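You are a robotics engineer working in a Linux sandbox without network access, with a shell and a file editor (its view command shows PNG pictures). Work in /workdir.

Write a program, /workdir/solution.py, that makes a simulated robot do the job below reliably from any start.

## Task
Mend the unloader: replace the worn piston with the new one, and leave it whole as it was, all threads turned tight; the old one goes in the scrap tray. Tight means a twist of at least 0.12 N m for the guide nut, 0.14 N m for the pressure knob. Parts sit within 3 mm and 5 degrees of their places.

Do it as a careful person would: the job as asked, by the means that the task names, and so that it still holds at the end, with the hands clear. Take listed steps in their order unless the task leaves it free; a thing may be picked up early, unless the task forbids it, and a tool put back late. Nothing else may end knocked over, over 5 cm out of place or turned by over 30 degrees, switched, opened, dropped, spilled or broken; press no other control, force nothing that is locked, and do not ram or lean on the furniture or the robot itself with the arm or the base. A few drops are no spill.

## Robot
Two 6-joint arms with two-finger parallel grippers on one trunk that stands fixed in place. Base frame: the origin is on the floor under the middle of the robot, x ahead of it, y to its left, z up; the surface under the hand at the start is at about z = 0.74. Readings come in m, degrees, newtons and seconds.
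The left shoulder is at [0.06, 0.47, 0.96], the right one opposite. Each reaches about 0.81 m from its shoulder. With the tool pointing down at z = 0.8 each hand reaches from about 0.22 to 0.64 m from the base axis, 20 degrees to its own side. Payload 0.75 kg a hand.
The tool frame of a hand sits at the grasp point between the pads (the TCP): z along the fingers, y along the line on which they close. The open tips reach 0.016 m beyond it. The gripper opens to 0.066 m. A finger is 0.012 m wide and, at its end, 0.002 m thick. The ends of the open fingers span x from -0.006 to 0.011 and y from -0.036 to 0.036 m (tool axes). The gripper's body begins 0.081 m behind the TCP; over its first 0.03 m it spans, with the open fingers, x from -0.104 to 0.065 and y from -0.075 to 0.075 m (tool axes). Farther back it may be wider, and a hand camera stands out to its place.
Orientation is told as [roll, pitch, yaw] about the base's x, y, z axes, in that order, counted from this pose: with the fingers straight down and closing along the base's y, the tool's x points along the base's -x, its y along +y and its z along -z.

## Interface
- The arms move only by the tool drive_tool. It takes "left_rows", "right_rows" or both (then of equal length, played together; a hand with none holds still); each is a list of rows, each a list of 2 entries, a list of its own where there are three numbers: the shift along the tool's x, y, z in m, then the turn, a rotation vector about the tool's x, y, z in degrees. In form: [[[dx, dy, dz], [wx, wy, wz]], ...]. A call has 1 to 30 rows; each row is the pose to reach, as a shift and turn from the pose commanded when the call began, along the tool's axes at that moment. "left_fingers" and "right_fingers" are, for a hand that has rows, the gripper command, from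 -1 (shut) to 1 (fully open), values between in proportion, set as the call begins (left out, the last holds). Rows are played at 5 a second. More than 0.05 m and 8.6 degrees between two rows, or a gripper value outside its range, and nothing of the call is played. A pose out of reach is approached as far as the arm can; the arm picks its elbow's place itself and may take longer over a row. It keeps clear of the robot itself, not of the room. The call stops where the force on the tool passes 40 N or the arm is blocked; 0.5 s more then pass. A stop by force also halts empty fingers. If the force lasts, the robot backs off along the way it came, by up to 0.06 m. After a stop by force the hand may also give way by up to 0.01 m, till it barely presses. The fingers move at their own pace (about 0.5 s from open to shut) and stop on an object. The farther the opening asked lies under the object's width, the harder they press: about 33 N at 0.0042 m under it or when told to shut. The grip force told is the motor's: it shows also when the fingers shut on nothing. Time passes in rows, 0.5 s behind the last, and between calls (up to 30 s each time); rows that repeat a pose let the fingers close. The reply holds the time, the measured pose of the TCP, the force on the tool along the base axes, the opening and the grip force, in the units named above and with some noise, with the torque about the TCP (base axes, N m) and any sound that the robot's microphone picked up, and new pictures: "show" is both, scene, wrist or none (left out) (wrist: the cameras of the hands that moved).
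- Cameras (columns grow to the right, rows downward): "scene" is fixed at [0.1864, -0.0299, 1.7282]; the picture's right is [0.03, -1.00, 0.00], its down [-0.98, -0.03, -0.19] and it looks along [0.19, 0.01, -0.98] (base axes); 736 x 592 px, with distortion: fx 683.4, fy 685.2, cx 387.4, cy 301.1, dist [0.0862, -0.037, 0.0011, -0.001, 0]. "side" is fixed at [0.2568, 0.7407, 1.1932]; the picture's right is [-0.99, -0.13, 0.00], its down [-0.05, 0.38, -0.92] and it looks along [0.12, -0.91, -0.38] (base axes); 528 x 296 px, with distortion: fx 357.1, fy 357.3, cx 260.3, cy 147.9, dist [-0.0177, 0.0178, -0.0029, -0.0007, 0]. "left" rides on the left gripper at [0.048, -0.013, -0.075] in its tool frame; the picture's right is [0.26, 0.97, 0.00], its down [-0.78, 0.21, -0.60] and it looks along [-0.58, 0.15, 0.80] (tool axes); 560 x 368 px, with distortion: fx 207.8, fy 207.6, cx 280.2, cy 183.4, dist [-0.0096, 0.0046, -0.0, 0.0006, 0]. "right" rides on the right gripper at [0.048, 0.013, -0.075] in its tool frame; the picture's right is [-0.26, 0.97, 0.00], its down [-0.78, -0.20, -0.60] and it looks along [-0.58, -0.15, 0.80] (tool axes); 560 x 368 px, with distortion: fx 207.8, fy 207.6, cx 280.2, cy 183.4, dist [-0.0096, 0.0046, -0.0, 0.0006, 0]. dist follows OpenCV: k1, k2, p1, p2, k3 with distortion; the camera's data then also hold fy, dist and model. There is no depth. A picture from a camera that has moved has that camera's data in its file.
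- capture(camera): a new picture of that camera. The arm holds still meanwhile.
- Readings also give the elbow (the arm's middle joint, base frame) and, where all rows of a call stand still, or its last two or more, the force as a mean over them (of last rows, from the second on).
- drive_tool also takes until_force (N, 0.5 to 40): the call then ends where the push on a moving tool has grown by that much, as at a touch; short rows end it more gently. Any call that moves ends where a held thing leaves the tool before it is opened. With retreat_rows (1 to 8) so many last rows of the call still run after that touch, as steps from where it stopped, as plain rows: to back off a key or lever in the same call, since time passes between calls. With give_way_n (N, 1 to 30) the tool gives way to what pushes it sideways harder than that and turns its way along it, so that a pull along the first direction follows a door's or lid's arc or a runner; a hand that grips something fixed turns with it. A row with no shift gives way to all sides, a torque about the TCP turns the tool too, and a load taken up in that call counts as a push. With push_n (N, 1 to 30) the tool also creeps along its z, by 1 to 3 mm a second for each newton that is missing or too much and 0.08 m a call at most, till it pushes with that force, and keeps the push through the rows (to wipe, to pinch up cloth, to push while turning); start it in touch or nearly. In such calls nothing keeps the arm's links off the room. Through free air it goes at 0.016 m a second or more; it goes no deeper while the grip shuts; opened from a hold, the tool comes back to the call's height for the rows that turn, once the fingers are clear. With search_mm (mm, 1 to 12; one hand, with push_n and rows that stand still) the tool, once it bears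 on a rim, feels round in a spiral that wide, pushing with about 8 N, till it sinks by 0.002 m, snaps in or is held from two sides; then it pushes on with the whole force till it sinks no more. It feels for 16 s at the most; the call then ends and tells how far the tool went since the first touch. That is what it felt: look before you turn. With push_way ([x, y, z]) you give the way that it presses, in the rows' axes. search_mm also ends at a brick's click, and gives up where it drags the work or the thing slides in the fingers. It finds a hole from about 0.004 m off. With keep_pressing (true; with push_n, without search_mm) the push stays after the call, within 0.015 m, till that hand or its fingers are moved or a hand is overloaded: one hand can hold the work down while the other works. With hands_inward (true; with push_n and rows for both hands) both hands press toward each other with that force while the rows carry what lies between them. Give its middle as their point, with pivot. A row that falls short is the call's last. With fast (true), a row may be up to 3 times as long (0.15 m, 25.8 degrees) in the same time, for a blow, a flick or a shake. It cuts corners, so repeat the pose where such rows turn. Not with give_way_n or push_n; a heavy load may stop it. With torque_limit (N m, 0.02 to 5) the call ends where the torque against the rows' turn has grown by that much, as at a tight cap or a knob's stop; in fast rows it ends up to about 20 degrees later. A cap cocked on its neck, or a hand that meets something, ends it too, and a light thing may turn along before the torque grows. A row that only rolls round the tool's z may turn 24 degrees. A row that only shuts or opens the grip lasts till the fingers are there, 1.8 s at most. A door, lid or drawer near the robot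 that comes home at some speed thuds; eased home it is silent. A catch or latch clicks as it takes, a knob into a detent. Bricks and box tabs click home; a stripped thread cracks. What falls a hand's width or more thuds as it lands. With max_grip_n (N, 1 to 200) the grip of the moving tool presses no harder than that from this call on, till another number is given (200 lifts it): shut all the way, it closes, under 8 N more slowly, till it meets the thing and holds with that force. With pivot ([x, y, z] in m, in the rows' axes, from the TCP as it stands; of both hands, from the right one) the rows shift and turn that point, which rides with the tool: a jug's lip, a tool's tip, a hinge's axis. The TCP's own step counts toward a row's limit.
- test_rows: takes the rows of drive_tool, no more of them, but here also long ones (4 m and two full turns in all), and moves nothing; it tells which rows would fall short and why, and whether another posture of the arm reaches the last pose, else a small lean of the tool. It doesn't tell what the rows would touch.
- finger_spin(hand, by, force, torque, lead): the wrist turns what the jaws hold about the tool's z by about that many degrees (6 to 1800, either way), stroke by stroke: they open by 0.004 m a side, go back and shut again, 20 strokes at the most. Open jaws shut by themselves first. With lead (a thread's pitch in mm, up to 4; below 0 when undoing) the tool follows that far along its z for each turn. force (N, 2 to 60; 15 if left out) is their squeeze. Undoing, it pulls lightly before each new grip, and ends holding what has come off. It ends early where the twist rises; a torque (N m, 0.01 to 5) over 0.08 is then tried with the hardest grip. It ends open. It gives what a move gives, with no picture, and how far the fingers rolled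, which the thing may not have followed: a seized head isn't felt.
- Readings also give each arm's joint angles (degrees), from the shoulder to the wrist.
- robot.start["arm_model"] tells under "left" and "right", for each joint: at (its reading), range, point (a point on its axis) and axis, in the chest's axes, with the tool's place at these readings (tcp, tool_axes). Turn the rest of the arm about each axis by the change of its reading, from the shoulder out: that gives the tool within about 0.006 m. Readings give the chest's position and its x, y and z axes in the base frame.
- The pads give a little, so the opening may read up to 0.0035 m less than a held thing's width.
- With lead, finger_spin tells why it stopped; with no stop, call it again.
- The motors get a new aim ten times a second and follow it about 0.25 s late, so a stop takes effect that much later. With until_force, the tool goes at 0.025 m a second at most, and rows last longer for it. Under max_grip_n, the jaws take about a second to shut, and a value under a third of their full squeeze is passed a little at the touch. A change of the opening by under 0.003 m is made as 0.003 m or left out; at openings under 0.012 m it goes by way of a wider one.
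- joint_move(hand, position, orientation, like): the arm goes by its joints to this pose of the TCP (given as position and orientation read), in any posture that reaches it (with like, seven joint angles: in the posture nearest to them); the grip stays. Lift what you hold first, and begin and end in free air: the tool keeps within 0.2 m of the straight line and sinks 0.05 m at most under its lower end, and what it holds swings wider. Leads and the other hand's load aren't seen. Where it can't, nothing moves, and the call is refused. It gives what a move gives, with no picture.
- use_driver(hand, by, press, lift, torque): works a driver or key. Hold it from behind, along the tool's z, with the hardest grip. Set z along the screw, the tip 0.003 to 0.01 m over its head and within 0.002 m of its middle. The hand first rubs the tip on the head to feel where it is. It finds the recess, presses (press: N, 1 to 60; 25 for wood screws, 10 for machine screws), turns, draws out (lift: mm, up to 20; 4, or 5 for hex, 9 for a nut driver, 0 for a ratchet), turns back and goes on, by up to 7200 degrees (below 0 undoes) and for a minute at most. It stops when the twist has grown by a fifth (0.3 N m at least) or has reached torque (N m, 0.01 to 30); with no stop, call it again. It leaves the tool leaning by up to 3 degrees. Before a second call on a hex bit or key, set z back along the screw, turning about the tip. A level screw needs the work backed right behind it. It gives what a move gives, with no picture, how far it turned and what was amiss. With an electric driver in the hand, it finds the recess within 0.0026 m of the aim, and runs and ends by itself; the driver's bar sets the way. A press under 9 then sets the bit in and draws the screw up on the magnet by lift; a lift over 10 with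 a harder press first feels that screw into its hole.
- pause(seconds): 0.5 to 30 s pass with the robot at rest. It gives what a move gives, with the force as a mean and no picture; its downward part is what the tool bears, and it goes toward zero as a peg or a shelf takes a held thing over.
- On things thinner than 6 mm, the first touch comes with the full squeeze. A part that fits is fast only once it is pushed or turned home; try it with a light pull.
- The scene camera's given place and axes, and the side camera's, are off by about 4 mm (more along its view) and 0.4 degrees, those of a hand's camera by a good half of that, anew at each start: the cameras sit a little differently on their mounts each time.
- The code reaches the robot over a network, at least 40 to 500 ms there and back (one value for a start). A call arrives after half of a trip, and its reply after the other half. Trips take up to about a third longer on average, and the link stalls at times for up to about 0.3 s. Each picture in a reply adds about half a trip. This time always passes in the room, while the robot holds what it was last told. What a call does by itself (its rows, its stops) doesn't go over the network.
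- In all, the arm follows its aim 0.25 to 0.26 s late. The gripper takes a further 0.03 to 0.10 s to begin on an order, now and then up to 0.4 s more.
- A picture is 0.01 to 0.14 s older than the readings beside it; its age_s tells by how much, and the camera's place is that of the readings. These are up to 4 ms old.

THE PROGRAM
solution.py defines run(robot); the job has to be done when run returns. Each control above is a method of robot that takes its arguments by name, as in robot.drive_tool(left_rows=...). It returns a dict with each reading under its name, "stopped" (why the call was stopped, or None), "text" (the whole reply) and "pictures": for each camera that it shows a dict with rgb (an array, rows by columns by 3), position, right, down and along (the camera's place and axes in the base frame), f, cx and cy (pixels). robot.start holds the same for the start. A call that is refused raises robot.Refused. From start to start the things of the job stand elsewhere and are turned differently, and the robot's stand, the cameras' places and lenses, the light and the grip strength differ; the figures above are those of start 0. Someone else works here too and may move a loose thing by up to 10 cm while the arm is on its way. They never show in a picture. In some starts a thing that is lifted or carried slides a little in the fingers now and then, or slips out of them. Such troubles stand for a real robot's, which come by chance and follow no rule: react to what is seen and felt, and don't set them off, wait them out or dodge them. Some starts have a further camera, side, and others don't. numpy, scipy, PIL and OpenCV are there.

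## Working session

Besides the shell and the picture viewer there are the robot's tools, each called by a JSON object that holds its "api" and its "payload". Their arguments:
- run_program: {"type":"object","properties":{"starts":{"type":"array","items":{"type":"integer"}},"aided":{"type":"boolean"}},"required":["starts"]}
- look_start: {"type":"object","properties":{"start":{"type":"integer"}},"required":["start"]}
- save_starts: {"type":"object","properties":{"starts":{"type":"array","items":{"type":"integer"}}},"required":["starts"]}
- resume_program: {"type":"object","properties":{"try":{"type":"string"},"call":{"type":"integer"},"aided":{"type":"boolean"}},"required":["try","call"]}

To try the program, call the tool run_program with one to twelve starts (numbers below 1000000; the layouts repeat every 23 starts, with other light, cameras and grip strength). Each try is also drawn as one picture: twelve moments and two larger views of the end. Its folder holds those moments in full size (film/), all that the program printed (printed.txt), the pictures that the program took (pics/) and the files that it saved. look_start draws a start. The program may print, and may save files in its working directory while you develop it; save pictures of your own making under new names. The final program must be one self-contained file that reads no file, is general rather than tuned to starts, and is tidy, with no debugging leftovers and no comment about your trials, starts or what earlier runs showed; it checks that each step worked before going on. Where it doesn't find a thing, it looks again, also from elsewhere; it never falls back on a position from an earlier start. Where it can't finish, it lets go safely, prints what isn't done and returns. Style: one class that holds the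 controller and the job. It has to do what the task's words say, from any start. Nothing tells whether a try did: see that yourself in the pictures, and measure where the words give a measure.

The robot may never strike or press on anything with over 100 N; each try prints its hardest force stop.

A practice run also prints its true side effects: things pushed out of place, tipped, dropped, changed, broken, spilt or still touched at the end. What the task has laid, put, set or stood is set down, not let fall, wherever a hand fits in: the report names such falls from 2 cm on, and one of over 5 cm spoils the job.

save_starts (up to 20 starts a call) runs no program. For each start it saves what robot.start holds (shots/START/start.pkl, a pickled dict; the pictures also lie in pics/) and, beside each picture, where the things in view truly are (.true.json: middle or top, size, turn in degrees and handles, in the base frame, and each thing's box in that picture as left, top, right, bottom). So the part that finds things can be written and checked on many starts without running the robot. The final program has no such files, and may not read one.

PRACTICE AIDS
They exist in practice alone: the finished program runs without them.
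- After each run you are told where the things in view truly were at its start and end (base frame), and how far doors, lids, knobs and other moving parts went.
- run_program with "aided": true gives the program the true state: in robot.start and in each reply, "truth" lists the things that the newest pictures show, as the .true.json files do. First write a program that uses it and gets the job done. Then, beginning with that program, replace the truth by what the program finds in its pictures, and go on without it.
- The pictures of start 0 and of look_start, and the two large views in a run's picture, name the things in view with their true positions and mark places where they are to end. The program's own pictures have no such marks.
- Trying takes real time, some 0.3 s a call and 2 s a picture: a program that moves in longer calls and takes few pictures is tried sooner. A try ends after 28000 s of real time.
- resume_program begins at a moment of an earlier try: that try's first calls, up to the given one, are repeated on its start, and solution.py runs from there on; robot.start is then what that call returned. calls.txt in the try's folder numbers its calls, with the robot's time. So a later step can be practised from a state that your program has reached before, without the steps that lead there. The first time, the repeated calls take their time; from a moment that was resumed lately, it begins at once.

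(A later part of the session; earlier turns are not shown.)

```bash
cd /workdir && sed -n 420,860p main.py
```

```text
    fits = [found for poses in groups for found in matches(view, part.shape, poses, span)
            if found.share > 0.45 and found.count > 20 and tinted(view, part, found.pose)]
    return max(fits, key=merit).pose if fits else None


# ---------------------------------------------------------------- maps of the table

CELL, CORNER, CELLS = 2 * MM, np.array([0.1, -0.6]), (350, 600)
GRID = np.dstack([np.indices(CELLS).transpose(1, 2, 0) * CELL + CORNER, np.full(CELLS, TABLE)])


def cells(points):
    return np.round((np.asarray(points)[..., :2] - CORNER) / CELL).astype(np.int32)


def read_map(chart, points):
    row, column = np.moveaxis(cells(points).clip(0, np.array(CELLS) - 1), -1, 0)
    return chart[row, column]


def disc(radius):
    size = 2 * round(radius / CELL) + 1
    return cv2.getStructuringElement(cv2.MORPH_ELLIPSE, (size, size))


def grown(mask, radius):
    return cv2.dilate(mask.astype(np.uint8), disc(radius)) > 0


def depth(mask):
    """How far each cell lies inside of mask."""
    return cv2.distanceTransform(mask.astype(np.uint8), cv2.DIST_L2, 5) * CELL


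def distances(point):
    return norm(GRID[..., :2] - point[:2], axis=2)


def overhead(view, image, height=0.0):
    """image as a map of what lies at that height over the table."""
    pixels = project(view, carry(inv(view.pose), (GRID + UP * height).reshape(-1, 3)))
    return cv2.remap(image, pixels.reshape(*CELLS, 2).astype(np.float32), None, cv2.INTER_LINEAR)


def relief(solids):
    heights = np.zeros(CELLS, np.float32)
    for s in sorted(solids, key=lambda s: s.corners[:, 2].max()):
        cv2.fillConvexPoly(heights, cv2.convexHull(cells(s.corners)[:, ::-1].copy()), s.corners[:, 2].max() - TABLE)
    return heights


def hidden(view, solids):
    """The cells that solids hide from view."""
    mask = np.zeros(CELLS, np.uint8)
    for s in solids:
        cv2.fillConvexPoly(mask, cv2.convexHull(cells(sighted(view, s.corners, TABLE))[:, ::-1].copy()), 1)
    return mask > 0


def regions(mask, least=0.0):
    """The connected parts of mask that cover at least that area, largest first."""
    count, labels, stats, _ = cv2.connectedComponentsWithStats(mask.astype(np.uint8), connectivity=4)
    areas = stats[:, cv2.CC_STAT_AREA] * CELL ** 2
    return [labels == k for k in sorted(range(1, count), key=lambda k: -areas[k]) if areas[k] >= least]


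def edge_map(view):
    colour = np.log(overhead(view, cv2.GaussianBlur(view.colour, (0, 0), 0.8)) + 0.15)
    return cv2.morphologyEx(colour, cv2.MORPH_GRADIENT, disc(CELL)).max(2) > 0.1


def glare_map(view):
    return overhead(view, view.rgb.min(2)) > 245


def in_sight(view, solids):
    """The cells that a hand's camera shows from near enough, past its fingers and the solids."""
    points = carry(inv(view.pose), GRID.reshape(-1, 3))
    free = ((first_hit(view.cover, points) < 0) & (points[:, 2] > 0) & (norm(points, axis=1) < 0.65)).reshape(CELLS)
    free &= overhead(view, np.ones(view.rgb.shape[:2], np.float32)) > 0.99
    return ~grown(~free | hidden(view, solids), 8 * MM)


def bare_table(edges, valve):
    """The plain surface that surrounds the valve."""
    edges = cv2.morphologyEx(edges.astype(np.uint8), cv2.MORPH_CLOSE, disc(2 * CELL)) > 0
    around = np.abs(distances(valve[:3, 3]) - 0.11) < 0.03
    return max(regions(~edges, 0.003) or [~edges], key=lambda region: (region & around).sum())


def find_valve(view):
    """Tries the whole unloader on each red patch; the leaflet's drawings of it don't fit."""
    shape = VALVE + placed(KNOB, frame(UP * 52 * MM))
    fits = []
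    for patch in regions(overhead(view, view.tones["red"], 0.1) > 0.5, 6e-4)[:6]:
        fits += matches(view, shape, [upright(GRID[patch].mean(0), yaw * DEG) for yaw in range(-90, 90, 6)], 0.018)
    found = max(fits, key=merit, default=None)
    return found.pose if found and found.share > 0.55 and found.count > 80 else None


def find_tray(view):
    yellow = overhead(view, view.tones["brass"], 0.018) > 0.45
    filled = ~regions(~yellow)[0]
    for patch in regions(grown(depth(filled) > 20 * MM, 20 * MM), 0.006):
        centre, size, angle = cv2.minAreaRect(GRID[patch][:, :2].astype(np.float32) / MM)
        if norm(np.sort(size) - [120, 150]) < 25:
            return upright([*np.multiply(centre, MM), TABLE], (angle + 90 * (size[0] > size[1])) * DEG)
    return None


def blurred(chart, radius):
    return cv2.GaussianBlur(chart.astype(np.float32), (0, 0), radius / CELL)


def peaks(chart, least, count=3, apart=0.035):
    spots = []
    while len(spots) < count and chart.max() > least:
        spots.append(GRID.reshape(-1, 3)[chart.argmax()])
        chart = np.where(distances(spots[-1]) < apart, least, chart)
    return spots


def piston_spots(view, strange):
    """Where the new piston may stand, best first: bright at both ends, unexplained, with little else around."""
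    def bright(level):
        chart = cv2.morphologyEx(overhead(view, view.tones["light"], level), cv2.MORPH_TOPHAT, disc(26 * MM))
        return chart * read_map(strange, sighted(view, GRID + UP * level, TABLE))

    body = bright(20 * MM)
    chart = np.sqrt(blurred(body, 4.3 * MM) * blurred(bright(64 * MM), 2.5 * MM)) - 1.5 * blurred(body, 16 * MM)
    return peaks(chart * read_map(blurred(~strange, 25 * MM) ** 3, sighted(view, GRID + UP * 20 * MM, TABLE)), 0.002)


def fresh_spots(view, first, part, known):
    """Spots in the part's colour that have appeared since the view first, and are none of the known solids."""
    changed = cv2.GaussianBlur(np.abs(view.colour - first.colour).max(2), (0, 0), 1) > 0.12
    chart = overhead(view, view.tones[part.tone].clip(0, 0.5) * changed, part.radius)
    chart *= read_map(~grown(hidden(view, known), 4 * MM), sighted(view, GRID + UP * part.radius, TABLE))
    return peaks(blurred(chart, 5 * MM) * np.exp(-distances(part.pose[:3, 3]) / 0.3), 0.02)


def lone_spots(marks, bare, near):
    """The middles of small groups of marks that have bare table all round them, those next to near first."""
    groups = [group for group in regions(grown(marks, 4 * MM), 3e-4) if group.sum() * CELL ** 2 < 0.008]
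    spots = [GRID[group].mean(0) for group in groups if bare[grown(group, 15 * MM) & ~group].mean() > 0.6]
    return sorted(spots, key=lambda spot: norm(spot - near))[:6]


# ---------------------------------------------------------------- an arm and its errors

JOINTS = [0, 1, 3, 4, 5, 6]
# Spread of the errors: six joint zeros, the camera's mount, the arm's base, and the sag of three joints.
ERROR_SPREAD = np.r_[[0.8 * DEG] * 3, [2.5 * DEG] * 3, [2.5 * MM] * 3, [0.25 * DEG] * 3,
                     [10 * MM] * 2, 3 * MM, [0.3 * DEG] * 2, 1 * DEG, [0.4 * DEG] * 3]


def make_arm(start, hand):
    """The arm's model. Its last joint counts about the tool's z, in whichever way it is read."""
    model = start["arm_model"][hand]
    chest = frame(start["chest position"], squared(start["chest axes"]))
    signs = np.r_[np.ones(5), np.sign(np.dot(model["axis"][6], model["tool_axes"][2]))]
    axes = np.array(model["axis"])[JOINTS] @ chest[:3, :3].T * signs[:, None]
    return Record(signs=signs, zero=np.radians(model["at"])[JOINTS] * signs,
                  limits=np.sort(np.radians(model["range"])[JOINTS] * signs[:, None]),
                  points=carry(chest, model["point"])[JOINTS], axes=axes / norm(axes, axis=1)[:, None],
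                  tool=chest @ frame(model["tcp"], squared(model["tool_axes"])), error=np.zeros(len(ERROR_SPREAD)),
                  aim=None, doubt=1.0, mount=None, fingers=None, sightings=[], ranges={})


def chain(arm, angles):
    """The tool's pose as the motors tell it, and its Jacobian."""
    pose, points, axes = np.eye(4), [], []
    for point, axis, turn in zip(arm.points, arm.axes, angles - arm.zero):
        points.append(carry(pose, point))
        axes.append(pose[:3, :3] @ axis)
        rotation = spin(axis * turn)
        pose = pose @ frame(point - rotation @ point, rotation)
    pose = pose @ arm.tool
    axes = np.array(axes)
    return pose, np.r_[np.cross(axes, pose[:3, 3] - points).T, axes.T]


def true_chain(arm, angles, error=None):
    """The same with the arm's errors taken in."""
    error = arm.error if error is None else error
    lever = chain(arm, angles)[1][2]
    bent = angles + error[:6]
    bent[[1, 2, 4]] += error[18:21] * lever[[1, 2, 4]] / [0.55, 0.3, 0.2]
    pose, slope = chain(arm, bent)
    base = frame(arm.points[1]) @ nudge(error[12:18]) @ frame(-arm.points[1])
    return base @ pose, slope


def solve(arm, goal, angles, kinematics=true_chain):
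    """The joint angles near the given ones that reach goal, and whether they do. The elbow stays bent."""
    low, high = arm.limits[:, 0] + np.array([3, 3, 12, 3, 3, 3]) * DEG, arm.limits[:, 1] - 3 * DEG
    for _ in range(30):
        pose, slope = kinematics(arm, angles)
        miss = gap(goal, pose)
        if np.abs(miss).max() < 2e-6:
            break
        step = np.linalg.solve(slope.T @ slope + 1e-6 * np.eye(6), slope.T @ miss)
        angles = np.clip(angles + step / max(1, np.abs(step).max() / 0.3), low, high)
    return angles, np.abs(miss).max() < 1e-4


def reaches(arm, goal):
    """Whether the arm gets there without being stretched out or having its wrist in line."""
    wrist = carry(goal @ inv(arm.tool), arm.points[4])
    if norm(wrist - arm.points[1]) > norm(arm.points[2] - arm.points[1]) + norm(arm.points[4] - arm.points[2]):
        return False
    angles, reached = solve(arm, goal, arm.zero)
    return reached and angles[2] > 28 * DEG and angles[4] > 20 * DEG


def bearing(arm, point):
    way = point[:2] - arm.points[1][:2]
    return np.arctan2(way[1], way[0])


def friction_band(arm, angles):
    """How far each joint's aim may lie below and above the joint before it follows."""
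    lever = abs(chain(arm, angles)[1][2, 1])
    return np.array([[-0.15, -0.15 - 1.7 * lever, -0.35, -0.2, -0.2, -0.2],
                     [0.15, 0.1 + 0.9 * lever, 0.35, 0.2, 0.2, 0.2]]) * DEG


def even_steps(arm, start, goal):
    """Joint angles that lead from start to goal in steps that a row can take."""
    way = gap(chain(arm, goal)[0], chain(arm, start)[0])
    if norm(way[:3]) < 0.048 and norm(way[3:]) < 8.4 * DEG:
        return [goal]
    return even_steps(arm, start, (start + goal) / 2) + even_steps(arm, (start + goal) / 2, goal)


def camera_pose(arm, angles, error=None):
    error = arm.error if error is None else error
    return true_chain(arm, angles, error)[0] @ nudge(error[6:12]) @ arm.mount


def whitener(found, shift, turn):
    return inv(np.linalg.cholesky(inv(found.information) + np.diag(np.square([shift] * 3 + [turn] * 3))))


def recalibrate(arm, valve):
    """Fits the arm's errors to what its camera has seen of the fingers and of the valve."""
    def misses(error):
        out = [error / ERROR_SPREAD, arm.fingers.weight @ (error[6:12] - arm.fingers.error)]
        for angles, seen, weight in arm.sightings:
            miss = weight @ gap(inv(seen) @ inv(camera_pose(arm, angles, error)) @ valve, np.eye(4))
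            out.append(miss / (1 + miss @ miss / 30) ** 0.25)
        return np.concatenate(out)

    for _ in range(4):
        miss = misses(arm.error)
        slope = np.stack([(misses(arm.error + 1e-3 * e) - miss) / 1e-3 for e in np.diag(ERROR_SPREAD)], 1)
        arm.error = arm.error - ERROR_SPREAD * np.linalg.lstsq(slope, miss, rcond=None)[0]


# ---------------------------------------------------------------- the job

PAD = 8 * MM            # the pads grip this far beyond the TCP
SPARE = 17 * MM         # the fingers open this much wider than a part
HOVER = TABLE + 0.142   # the TCP is this high when a part clears the valve
WRIST = 165 * DEG       # a stroke runs between minus and plus this wrist angle
TIGHT = 0.31            # twist to be read on a thread: twice what is asked, as the reading includes friction
# From easy to tight: the share of their mapped height that unknown things are given, the gap kept beside things
# and over them, and how much wider than a part the fingers open.
LEEWAYS = [Record(share=share, beside=beside * MM, over=over * MM, spare=spare * MM)
           for share, beside, over, spare in ((1, 4, 9, 15), (1, 4, 2, 15), (0.3, 2, 2, 9), (0.2, 0, 0, 5))]
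LEANS = np.array([0, 10, 20, 30]) * DEG
CANTS = np.array([0, 15, -15, 30, -30]) * DEG
TURNS = np.array([0, 20, -20, 40, -40, 60, -60, 80, -80, 100, -100]) * DEG
FORTH, BACK = 48 * DEG, -42 * DEG   # leaning from one of these to the other tips a part by a quarter turn
# Views of the valve, and of the table round it: turn from the arm's bearing, distance back, height, lean.
VANTAGES = [(0, 60, 180, 0), (45, 50, 160, 5), (-45, 50, 160, 5), (0, 80, 125, 10), (0, 0, 150, 0),
            (70, 60, 150, 10), (-70, 60, 150, 10), (0, 60, 140, 20), (20, 20, 145, 0)]
OVERVIEWS = [(-30, 180, 270, 0), (30, 160, 270, -20)]
PROBES = [np.zeros(3)] + [spin(UP * turn * DEG) @ [radius * MM, 0, 0]
                          for radius, first in ((2, 0), (3.6, 30)) for turn in first + np.r_[0, 180, 60, 240, 120, 300]]


def grasp_pose(part, yaw, lean=0.0, cant=0.0, level=None):
    """The tool's pose for taking the part at that level over its foot. It may be canted about the part's axis."""
    point = carry(part.pose, UP * (level or part.pad))
    return shifted(pointing(point, yaw, lean), np.r_[0, 0, 0, part.pose[:3, 2] * cant]) @ frame(-UP * PAD)


def headings(part, arm):
    """Sets of headings for the tool at which the fingers meet the part's sides, the better set first."""
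    axis, ahead = part.pose[:3, 2], bearing(arm, part.pose[:3, 3])
    if not on_end(part.pose):
        return [np.arctan2(axis[1], axis[0]) + np.array([0, np.pi])]
    flats = ahead + wrapped(heading(part.pose) - ahead, 60 * DEG) + np.array([0, 60, -60]) * DEG
    return [flats] * part.flats + [ahead + TURNS]


def keeping_ways(part, arm):
    """Grasps that carry the part as it rests, the better ones first. The last take a lying part by its ends."""
    sides, lying = headings(part, arm), not on_end(part.pose)
    levels = np.array([0.6, 0.15, 0.85] if lying else [part.pad / part.height, 0.85]) * part.height
    for level, cant, yaws, lean in product(levels, CANTS if lying else [0], sides, LEANS):
        yield Record(level=level, girth=girth(part, level), cant=cant, yaws=yaws, lean=lean, later=lean)
    for lean in LEANS if lying and part.height < 0.05 else []:
        yield Record(level=part.height / 2, girth=part.height, cant=0, yaws=sides[0] + np.pi / 2, lean=lean, later=lean)


def tipping_ways(part, arm):
    """Grasps that tip the part by a quarter turn towards standing."""
    yaws, level = headings(part, arm)[0], 0.6 * part.height
    for end, lean, later in () if standing(part.pose) else ((0, BACK, FORTH), (1, FORTH, BACK)):
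        yield Record(level=level, girth=girth(part, level), cant=0, yaws=yaws if on_end(part.pose) else [yaws[end]],
                     lean=lean, later=later)


def off_table(tool, opening):
    return shifted(tool, UP * max(0, TABLE - MM - carry(tool, hand_points(opening))[:, 2].min()))


def gripped(tool, pose):
    """How a part at pose sits in the tool's frame once the fingers have squared and centred it."""
    hold = inv(tool) @ pose
    if abs(hold[1, 2]) > 0.7:
        return hold
    across, axis = np.array([0, 1, 0]), hold[:3, 2] * [1, 0, 1]
    return frame(hold[:3, 3] * [1, 0, 1], squared([np.cross(across, axis), across, axis]))


def fit_held(view, part, pose):
    """Fits a held part as at pose, or else slid down in the fingers, or else also swung about the pads."""
    found = fit(view, part.shape, pose, [0.7 * MM, 0.5 * MM, 2 * MM, 0.3 * DEG, 0.7 * DEG, 1e-5])
    pads = view.tool @ frame(UP * PAD)
    nudges = np.array([frame(view.pose[:3, :3].T @ view.tool[:3, 0] * x * MM) for x in range(-4, 5)])
    for swings, play, gain in (([0], 0.7, 1.4), (range(-18, 19, 6), 4, 1.8)):
        if found.share > 0.85:
            break
        poses = [shifted(pads @ frame(axes=spin([0, swing * DEG, 0])) @ inv(pads) @ pose, -UP * slide)
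                 for slide in np.arange(0, part.height - part.pad + PAD, 3 * MM) for swing in swings]
        fits = [fit(view, part.shape, guess, [2 * MM, 0.5 * MM, 3 * MM, 0.3 * DEG, play * DEG, 1e-5])
                for guess in best_guesses(view, part.shape, poses, nudges, 3)]
        better = [one for one in fits if one.share > part.crisp and merit(one) > gain * merit(found) + 3]
        found = max(better, key=merit, default=found)
    return found


def room(pose, points, heights):
    """The least height of points, which ride on pose, over what is under them."""
    points = carry(pose, points)
    return (points[:, 2] - TABLE - read_map(heights, points)).min()


class Mender:
    """The controller and the job. A LookupError is a trouble to recover from, a RuntimeError ends the job."""

    def __init__(self, robot):
        self.robot, self.now = robot, robot.start
        self.knob = make_part("pressure knob", KNOB, "red", width=39.5, pad=15, seat=52, loose=58, run=1450)
        self.spring = make_part("spring", SPRING, "blue", width=20, pad=13, seat=79, squeeze=15)
        self.nut = make_part("guide nut", NUT, "brass", width=23.3, pad=15, seat=62, loose=65, run=1080, flats=True)
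        self.worn = make_part("worn piston", WORN_PISTON, "rust", width=8.7, pad=38, seat=40, crisp=0.8)
        self.new = make_part("new piston", NEW_PISTON, "green", width=8.7, pad=38, seat=40)
        self.new.place = "lost"
        self.parts = [self.knob, self.spring, self.nut, self.worn, self.new]
        self.arms = {hand: make_arm(robot.start, hand) for hand in HANDS}
        self.hand = self.worker = self.valve = self.tray = None
        self.held = self.taken = self.hold = self.grip = None
        self.dangle = 0.0
        self.first = self.scene = self.overviews = self.marks = self.bare = self.strange = None
        self.ground, self.shunned = np.zeros((2, *CELLS), np.float32)

    # ------------------------------------------------------------ the steps

    def mend(self):
        steps = [("find the things", self.prepare)]
        for part in (self.knob, self.spring, self.nut):
            steps.append((f"take off the {part.name}", lambda part=part: self.take_off(part)))
        steps.append(("scrap the worn piston", lambda: self.bring(self.worn, "tray")))
        for part in (self.new, self.nut, self.spring, self.knob):
            steps.append((f"fit the {part.name}", lambda part=part: self.fit_part(part)))
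        steps.append(("check the result", self.inspect))
        try:
            while steps:
                self.persist(steps[0][1])
                steps.pop(0)
            print("The unloader is mended.")
        except (RuntimeError, self.robot.Refused) as reason:
            print(f"Stopped: {reason}. Not done: {', '.join(name for name, _ in steps)}.")
            self.let_go()

    def persist(self, step):
        """Does the step, and takes it up again after each trouble."""
        for attempt in range(8):
            try:
                if attempt:
                    self.recover()
                return step()
            except LookupError as trouble:
                print(f"Trouble: {trouble}.")
        raise RuntimeError("the troubles do not end")

    def prepare(self):
        for self.hand in HANDS:
            if self.arm.mount is None:
                view = make_view(self.robot.start["pictures"][self.hand])
                self.arm.aim, self.arm.mount = self.angles(), inv(self.reading()) @ view.pose
                self.find_fingers(view)
                recalibrate(self.arm, np.eye(4))
        for self.hand in HANDS:
            self.park()
        self.survey()
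        if self.new.place == "lost":
            self.search(self.new)

    def take_off(self, part):
        if part.run and part.turned > 0:
            self.unscrew(part, part.turned + 100 * DEG)
        self.bring(part, "table")

    def fit_part(self, part):
        for _ in range(3):
            if not part.turned:
                self.bring(part, "valve")
            if not part.run or self.screw_on(part) and part.turned > 0.7 * part.run:
                return
            print(f"The {part.name} did not run down its thread; it comes off again.")
            self.take_off(part)
        raise RuntimeError(f"the {part.name} does not take its thread")

    def inspect(self):
        self.survey()
        if not self.tray_is_filled():
            self.worn.place = "lost"
            self.bring(self.worn, "tray")
            self.park()

    def recover(self):
        """Frees the hand, maps the table anew and finds what has been lost."""
        if self.held:
            self.lift()
            self.bring(self.held, "table")
        elif self.now[self.hand + "_grip_force"] > 3 and self.opening() > 4 * MM:
```

```bash
cd /workdir && sed -n 860,1230p main.py
```

```text
        elif self.now[self.hand + "_grip_force"] > 3 and self.opening() > 4 * MM:
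            self.set_fingers(self.opening() + SPARE)
        self.survey()
        for part in self.parts:
            if part.place == "lost":
                self.search(part)

    def let_go(self):
        """Sets down what is held and takes the hand away."""
        try:
            if self.held:
                self.bring(self.held, "table")
            self.set_fingers(0.066)
            self.park()
        except (RuntimeError, LookupError, self.robot.Refused) as reason:
            print(f"The hand is not clear: {reason}.")

    # ------------------------------------------------------------ threads

    def unscrew(self, part, angle):
        self.approach_thread(part)
        while angle > 0:
            self.regrip(part, WRIST)
            turned = -self.roll(-WRIST - self.angles()[5])
            self.follow_thread(part, -turned)
            angle -= max(turned, 60 * DEG)
        self.unwind(part)

    def screw_on(self, part):
        """Runs the part down its thread. Returns whether it ended tight."""
        self.approach_thread(part)
        tight = False
        for _ in range(int(part.run / (1.7 * WRIST)) + 4):
            self.regrip(part, -WRIST)
            self.follow_thread(part, self.roll(WRIST - self.angles()[5], torque_limit=0.08))
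            tight = bool(self.now["stopped"]) and self.tighten(part)
            if tight:
                break
        self.unwind(part)
        return tight

    def tighten(self, part):
        if self.angles()[5] > WRIST - 45 * DEG:
            self.regrip(part, 0)
        self.set_fingers(0, 200)
        for _ in range(16):
            self.roll(2.5 * DEG)
            if self.twist() > TIGHT:
                self.send([self.arm.aim] * 3)
                if self.twist() > TIGHT - 0.04:
                    return True
        return False

    def twist(self):
        return self.now[self.hand + "_wrist_torque"][2]

    def approach_thread(self, part):
        self.use(self.worker)
        yaw = bearing(self.arm, self.valve[:3, 3])
        yaw += wrapped(heading(part.pose) - yaw, 60 * DEG) * part.flats
        self.travel(grasp_pose(part, yaw), part.width + SPARE)

    def follow_thread(self, part, turned):
        part.turned = np.clip(part.turned + turned, 0, part.run)
        z = part.loose - (part.loose - part.seat) * part.turned / part.run
        part.pose = upright(self.valve[:3, 3] + UP * z, heading(self.pose()))
        if norm(gap(part.pose, self.pose() @ frame(UP * PAD))[:2]) > 6 * MM:
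            raise LookupError(f"the fingers came off the {part.name}")

    def unwind(self, part, wrist=0.0):
        """Lets the part go and rolls the wrist to about that angle, from flat to flat."""
        self.set_fingers(part.width + SPARE)
        way = wrist - self.angles()[5]
        self.roll(np.trunc(way / (60 * DEG) + 0.08 * np.sign(way)) * 60 * DEG if part.flats else way)

    def regrip(self, part, wrist):
        self.unwind(part, wrist)
        for _ in range(5):
            self.settle(grasp_pose(part, heading(self.pose())), 0.9 * MM)
            self.set_fingers(0, 20)
            excess = self.opening() - part.width
            if abs(excess) < 2.2 * MM:
                return
            self.set_fingers(part.width + SPARE)
            if 0 < excess < 4.8 * MM:
                self.roll(-np.sign(self.angles()[5]) * 20 * DEG)
            else:
                part.pose[2, 3] += np.sign(excess) * 3 * MM
        raise RuntimeError(f"the fingers get no proper grip on the {part.name}")

    # ------------------------------------------------------------ carrying

    def bring(self, part, place):
        """Takes the part to the valve, the tray or a free spot on the table, in as many moves as it needs."""
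        seen = False
        for _ in range(24):
            if part.place == "lost":
                self.search(part)
            if part.place == "tray":
                return
            move = self.plan(part, "table" if self.held and place == "valve" else place)
            if move is None and not self.held and self.make_room(middle(part, part.pose), part):
                continue
            if move is None:
                break
            seen = seen and move.hand == self.hand and self.is_over(move.grasp)
            self.use(move.hand)
            if part.place == "table" and not seen:
                self.travel(self.hover(part, move), move.opening)
                self.locate(part)
                seen = True
                continue
            if not self.held:
                self.pick(part, move)
                if self.has_slid():
                    continue
            self.put(part, move)
            seen = False
            if part.place == place and standing(part.pose):
                return
        raise RuntimeError(f"there is no way to bring the {part.name} to the {place}")

    def make_room(self, spot, part):
        """Moves another part away from spot, if one is near. Returns whether it did."""
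        self.shun(spot, 0.13)
        others = [other for other in self.parts if other.place == "table" and other is not part]
        for other in sorted(others, key=lambda other: norm(other.pose[:3, 3] - spot)):
            if norm(other.pose[:3, 3] - spot) < 0.11 and self.plan(other, "table"):
                self.bring(other, "table")
                return True
        return False

    def shun(self, spot, radius):
        """From now on, parts are set down within radius of spot only for want of a better place."""
        self.shunned = np.maximum(self.shunned, 0.15 * (1 - distances(spot) / radius))

    def hover(self, part, move):
        top = carry(part.pose, part.corners)[:, 2].max()
        return self.cleared(at_height(move.grasp, max(top + 0.03, move.grasp[2, 3] + 0.02)), move.opening)

    def cleared(self, pose, opening):
        """The pose, raised as far as the hand needs to be clear of all things."""
        return shifted(pose, UP * max(0.012 - room(pose, hand_points(opening), self.heights()), 0))

    def is_over(self, grasp):
        return norm(gap(grasp, self.pose())[:2]) < 9 * MM and grasp[:3, 2] @ self.pose()[:3, 2] > 0.97

    def nearest_hand(self, point):
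        return min(HANDS, key=lambda hand: norm(self.arms[hand].points[1] - point))

    def plan(self, part, place):
        """The next move, if there is one: a hand, its grasp, and the place, pose and lean in which it leaves the
        part. It goes to the table where the part has to be stood up first or passed on to the other hand."""
        hands = [self.hand] if self.held else sorted(HANDS, key=lambda hand: hand != self.worker)
        taker = self.nearest_hand(self.tray[:3, 3]) if place == "tray" else self.worker
        leeways = [Record(**vars(one), heights=self.heights(part, one.share, one.beside)) for one in LEEWAYS]
        for leeway, target, tipping, hand in product(leeways, dict.fromkeys((place, "table")), (True, False), hands):
            if hand != self.worker and "valve" in (target, part.place):
                continue
            if target == "valve" and not standing(part.pose) or target == "tray" and tipping:
                continue
            for move in [self.taken] if self.held else self.grasps(hand, part, tipping, leeway):
                if target == "valve" and move.lean > LEANS[2]:
                    continue
                for spot in self.spots(part, target, hand, move.lean, taker):
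                    pose = self.release(part, move, spot, leeway)
                    if pose is not None:
                        return Record(**{**vars(move), "place": target, "pose": pose})
        return None

    def grasps(self, hand, part, tipping, leeway):
        """The ways in which the hand can take the part, each with the lean at which it is to let go."""
        for way in tipping_ways(part, self.arms[hand]) if tipping else keeping_ways(part, self.arms[hand]):
            opening = min(way.girth + leeway.spare, 0.066)
            tools = (off_table(grasp_pose(part, yaw, way.lean, way.cant, way.level), opening) for yaw in way.yaws)
            grasp = next((tool for tool in tools if self.can_stand(hand, tool, opening, leeway)), None)
            if grasp is not None:
                yield Record(hand=hand, grasp=grasp, hold=gripped(grasp, part.pose), lean=way.later, opening=opening,
                             girth=way.girth)

    def release(self, part, move, spot, leeway):
        """A pose in which the move can leave the part on spot, or None. A part that is neither standing nor being
        tipped is left so that it can be tipped up."""
        hold = self.hold if self.held else move.hold
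        for turn in TURNS:
            tool = pointing(spot, bearing(self.arms[move.hand], spot) + turn, move.lean)
            pose = resting(part, (tool @ hold)[:3, :3], spot)
            if not self.can_stand(move.hand, off_table(pose @ inv(hold), move.opening), move.opening, leeway):
                continue
            left = (Record(**{**vars(part), "pose": upright(spot, error * DEG) @ frame(-spot) @ pose})
                    for error in (-8, 8))
            if (standing(pose) or move.lean not in LEANS or spot[2] > TABLE
                    or all(any(self.grasps(move.hand, one, True, leeway)) for one in left)):
                return pose
        return None

    def can_stand(self, hand, tool, opening, leeway):
        """Whether the hand gets down to the pose tool without meeting anything, the robot's trunk included."""
        points = hand_points(opening)
        tips = points[:, 2] > -10 * MM
        return (carry(tool, points)[:, 0].min() > 0.155 and carry(tool, -UP * 0.17)[0] > 0.24
                and room(tool, points[~tips], leeway.heights) > leeway.over
                and room(tool, points[tips], leeway.heights) > -3 * MM
                and reaches(self.arms[hand], tool) and reaches(self.arms[hand], at_height(tool, HOVER)))

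    def spots(self, part, place, hand, lean, taker):
        """Spots for the part, best first. On the table the hand taker has to reach them, too."""
        if place == "valve":
            return [self.valve[:3, 3] + UP * part.loose]
        if place == "tray":
            within = np.abs(carry(inv(self.tray), GRID)[..., :2])
            score, allowed = -norm(within, axis=2), (within < [0.038, 0.053]).all(2)
        else:
            clear = depth(self.bare & (relief(self.things(part)) == 0)) - part.radius
            away = distances(self.valve[:3, 3])
            score = np.minimum(clear, 0.05) - 0.15 * away - 0.1 * (0.38 - GRID[..., 0]).clip(0) - self.shunned
            allowed = (clear > 0.015) & (away > 0.095) & (away < 0.26) & (GRID[..., 0] > 0.24)
            allowed &= self.within_reach(taker, LEANS[1])
        allowed &= self.within_reach(hand, lean if lean in LEANS else 0.0)
        return [spot + UP * TRAY_FLOOR * (place == "tray") for spot in peaks(np.where(allowed, score, -1), -1, 24, 0.025)]

    def within_reach(self, hand, lean):
        arm = self.arms[hand]
        if lean not in arm.ranges:
            yaw = bearing(arm, self.valve[:3, 3])
            poses = {radius: at_height(pointing(arm.points[1] + spin(UP * yaw)[:, 0] * radius, yaw, lean), HOVER)
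                     for radius in np.arange(0.72, 0.4, -0.01)}
            arm.ranges[lean] = next((radius for radius, pose in poses.items() if reaches(arm, pose)), 0)
        return distances(arm.points[1]) < arm.ranges[lean] - 3 * MM

    def pick(self, part, move):
        if norm(gap(move.grasp, self.pose())[:2]) > (move.opening - move.girth) / 4:
            self.travel(self.hover(part, move), move.opening)
        self.travel(move.grasp, move.opening)
        self.settle(move.grasp, 0.8 * MM)
        self.shut_on(part, move, part.squeeze)
        tool, fitted = self.pose(), part.place == "valve"
        self.held, self.taken, self.hold, self.grip = part, move, gripped(tool, part.pose), self.opening()
        part.place, self.dangle = "hand", 0.0
        if not fitted:
            self.check_hold(resting=True)
        elif part.run and not self.comes_free(tool):
            self.held, part.place, part.turned = None, "valve", 100 * DEG
            self.set_fingers(move.opening)
            raise LookupError(f"the {part.name} is still on its thread")
        move.hold = self.hold
        self.lift(tool)

    def comes_free(self, tool):
        """Whether the held part follows a light pull upwards from the pose tool."""
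        for pull in (8, 15):
            self.move(shifted(tool, UP * pull * MM), free=False)
            if self.pose()[2, 3] > tool[2, 3] + 3.5 * MM:
                return True
        self.move(tool, free=False)
        return False

    def shut_on(self, part, move, squeeze):
        """Shuts the fingers and checks their opening. On the valve, too wide means that they are too low."""
        self.set_fingers(0, squeeze)
        excess = self.opening() - move.girth
        if -6 * MM < excess < 2.5 * MM:
            return
        self.set_fingers(move.opening)
        if excess > 0 and part.place == "valve":
            part.pose = shifted(part.pose, UP * 3 * MM)
        else:
            part.place = "lost"
        raise LookupError(f"the fingers did not shut on the {part.name}")

    def lift(self, tool=None):
        """Raises the held part straight up, till it is seen to be clear of what is under it."""
        part, tool = self.held, self.pose() if tool is None else tool
        floor = self.stack_top() if self.over_valve(tool @ self.hold) else TABLE + 0.022
        for attempt in range(4):
            lowest = carry(self.pose() @ self.hold, part.corners)[:, 2].min() - self.dangle
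            if lowest < floor + 3 * MM:
                self.move(at_height(tool, self.pose()[2, 3] + floor + 8 * MM - lowest), 0.007, free=False)
            elif attempt:
                return
            self.check_hold()

    def over_valve(self, pose):
        return norm(gap(self.valve, pose)[:2]) < 0.025

    def put(self, part, move):
        """Leaves the held part as planned. One that won't go on the valve stays in the hand, clear of it."""
        if move.place != "valve":
            self.set_down(part, move.pose, move.place)
        elif not self.insert(part, move.pose):
            print(f"The {part.name} has to be taken anew.")
            return self.lift()
        part.pose, part.place, part.turned, part.missed, self.held = move.pose, move.place, 0.0, 0, None
        self.set_fingers(move.opening)
        if move.place == "valve":
            self.shut_on(part, move, 15)
            self.set_fingers(move.opening)

    def set_down(self, part, pose, place):
        self.travel(shifted(pose @ inv(self.hold), UP * (0.045 + self.dangle)))
        self.check_hold()
        if place == "tray":
            self.check_tray(pose[:3, 3])
        tool = pose @ inv(self.hold)
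        self.move(shifted(tool, UP * (10 * MM + self.dangle)), 0.015)
        if self.sink(tool) > 12 * MM + self.dangle:
            self.shun(pose[:3, 3], 0.06)
            raise LookupError(f"something is in the way of the {part.name}")
        pose[:2, 3] = (self.pose() @ self.hold)[:2, 3]

    def insert(self, part, pose):
        """Brings the part beside the valve, over it, and down into its place; where it meets a rim, it tries next
        to it. Returns whether the part went in. It gives up as soon as the part has slid in the fingers."""
        height = self.stack_top() - pose[2, 3]
        aside = gap(self.pose() @ self.hold, pose)[:3] * (1 - UP)
        for offset in (aside * min(1, (part.radius + 0.03) / (norm(aside) + MM)), 0):
            self.travel(shifted(pose @ inv(self.hold), offset + UP * (height + 12 * MM + self.dangle)))
            self.check_hold()
            if self.has_slid():
                return False
        height += self.dangle
        for probe in PROBES:
            tool = shifted(pose @ inv(self.hold), probe)
            self.settle(shifted(tool, UP * (height + 6 * MM)), 0.6 * MM)
            height = self.sink(tool)
            if height < 5 * MM:
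                return True
            self.move(shifted(tool, UP * (height + 6 * MM)))
            self.check_hold()
            if self.has_slid():
                break
        return False

    def has_slid(self):
        change = gap(self.hold, self.taken.hold)
        return norm(change[:3]) > 6 * MM or norm(change[3:]) > 6 * DEG

    def sink(self, tool):
        """Goes down to tool and a little farther, or till the part bears on something. Returns the height left."""
        height = self.pose()[2, 3] - tool[2, 3]
        for _ in range(12):
            before, aim = height, max(height - 11 * MM, -5 * MM)
            self.move(shifted(tool, UP * aim), 0.006, free=False)
            height = self.pose()[2, 3] - tool[2, 3]
            if height < 1.5 * MM or before - height < 0.3 * (before - aim):
                break
        return height

    def stack_top(self):
        shapes = placed(VALVE, self.valve) + self.fitted_parts()
        return max(s.corners[:, 2].max() for s in shapes)

    # ------------------------------------------------------------ seeing

    def look(self, camera=None, without=None):
        """A new view; by default from the hand in use. Given a part, it knows what other things may hide it."""
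        view = make_view(self.robot.capture(camera=camera or self.hand)["pictures"][camera or self.hand])
        if camera is None:
            view.angles = solve(self.arm, view.pose @ inv(self.arm.mount), self.angles(), chain)[0]
            view.pose, view.tool = camera_pose(self.arm, view.angles), true_chain(self.arm, view.angles)[0]
            view.cover = placed(finger_solids(self.opening(), "finger", 1.2, 50), inv(view.pose) @ view.tool)
        if without:
            view.cover += placed(self.things(without), inv(view.pose), False)
        return view

    def fitted_parts(self):
        return [s for part in self.parts if part.place == "valve"
                for s in placed(part.shape, part.pose, part is self.knob)]

    def part_solids(self, without=None):
        return [s for part in self.parts if part.place not in ("lost", "hand") and part is not without
```

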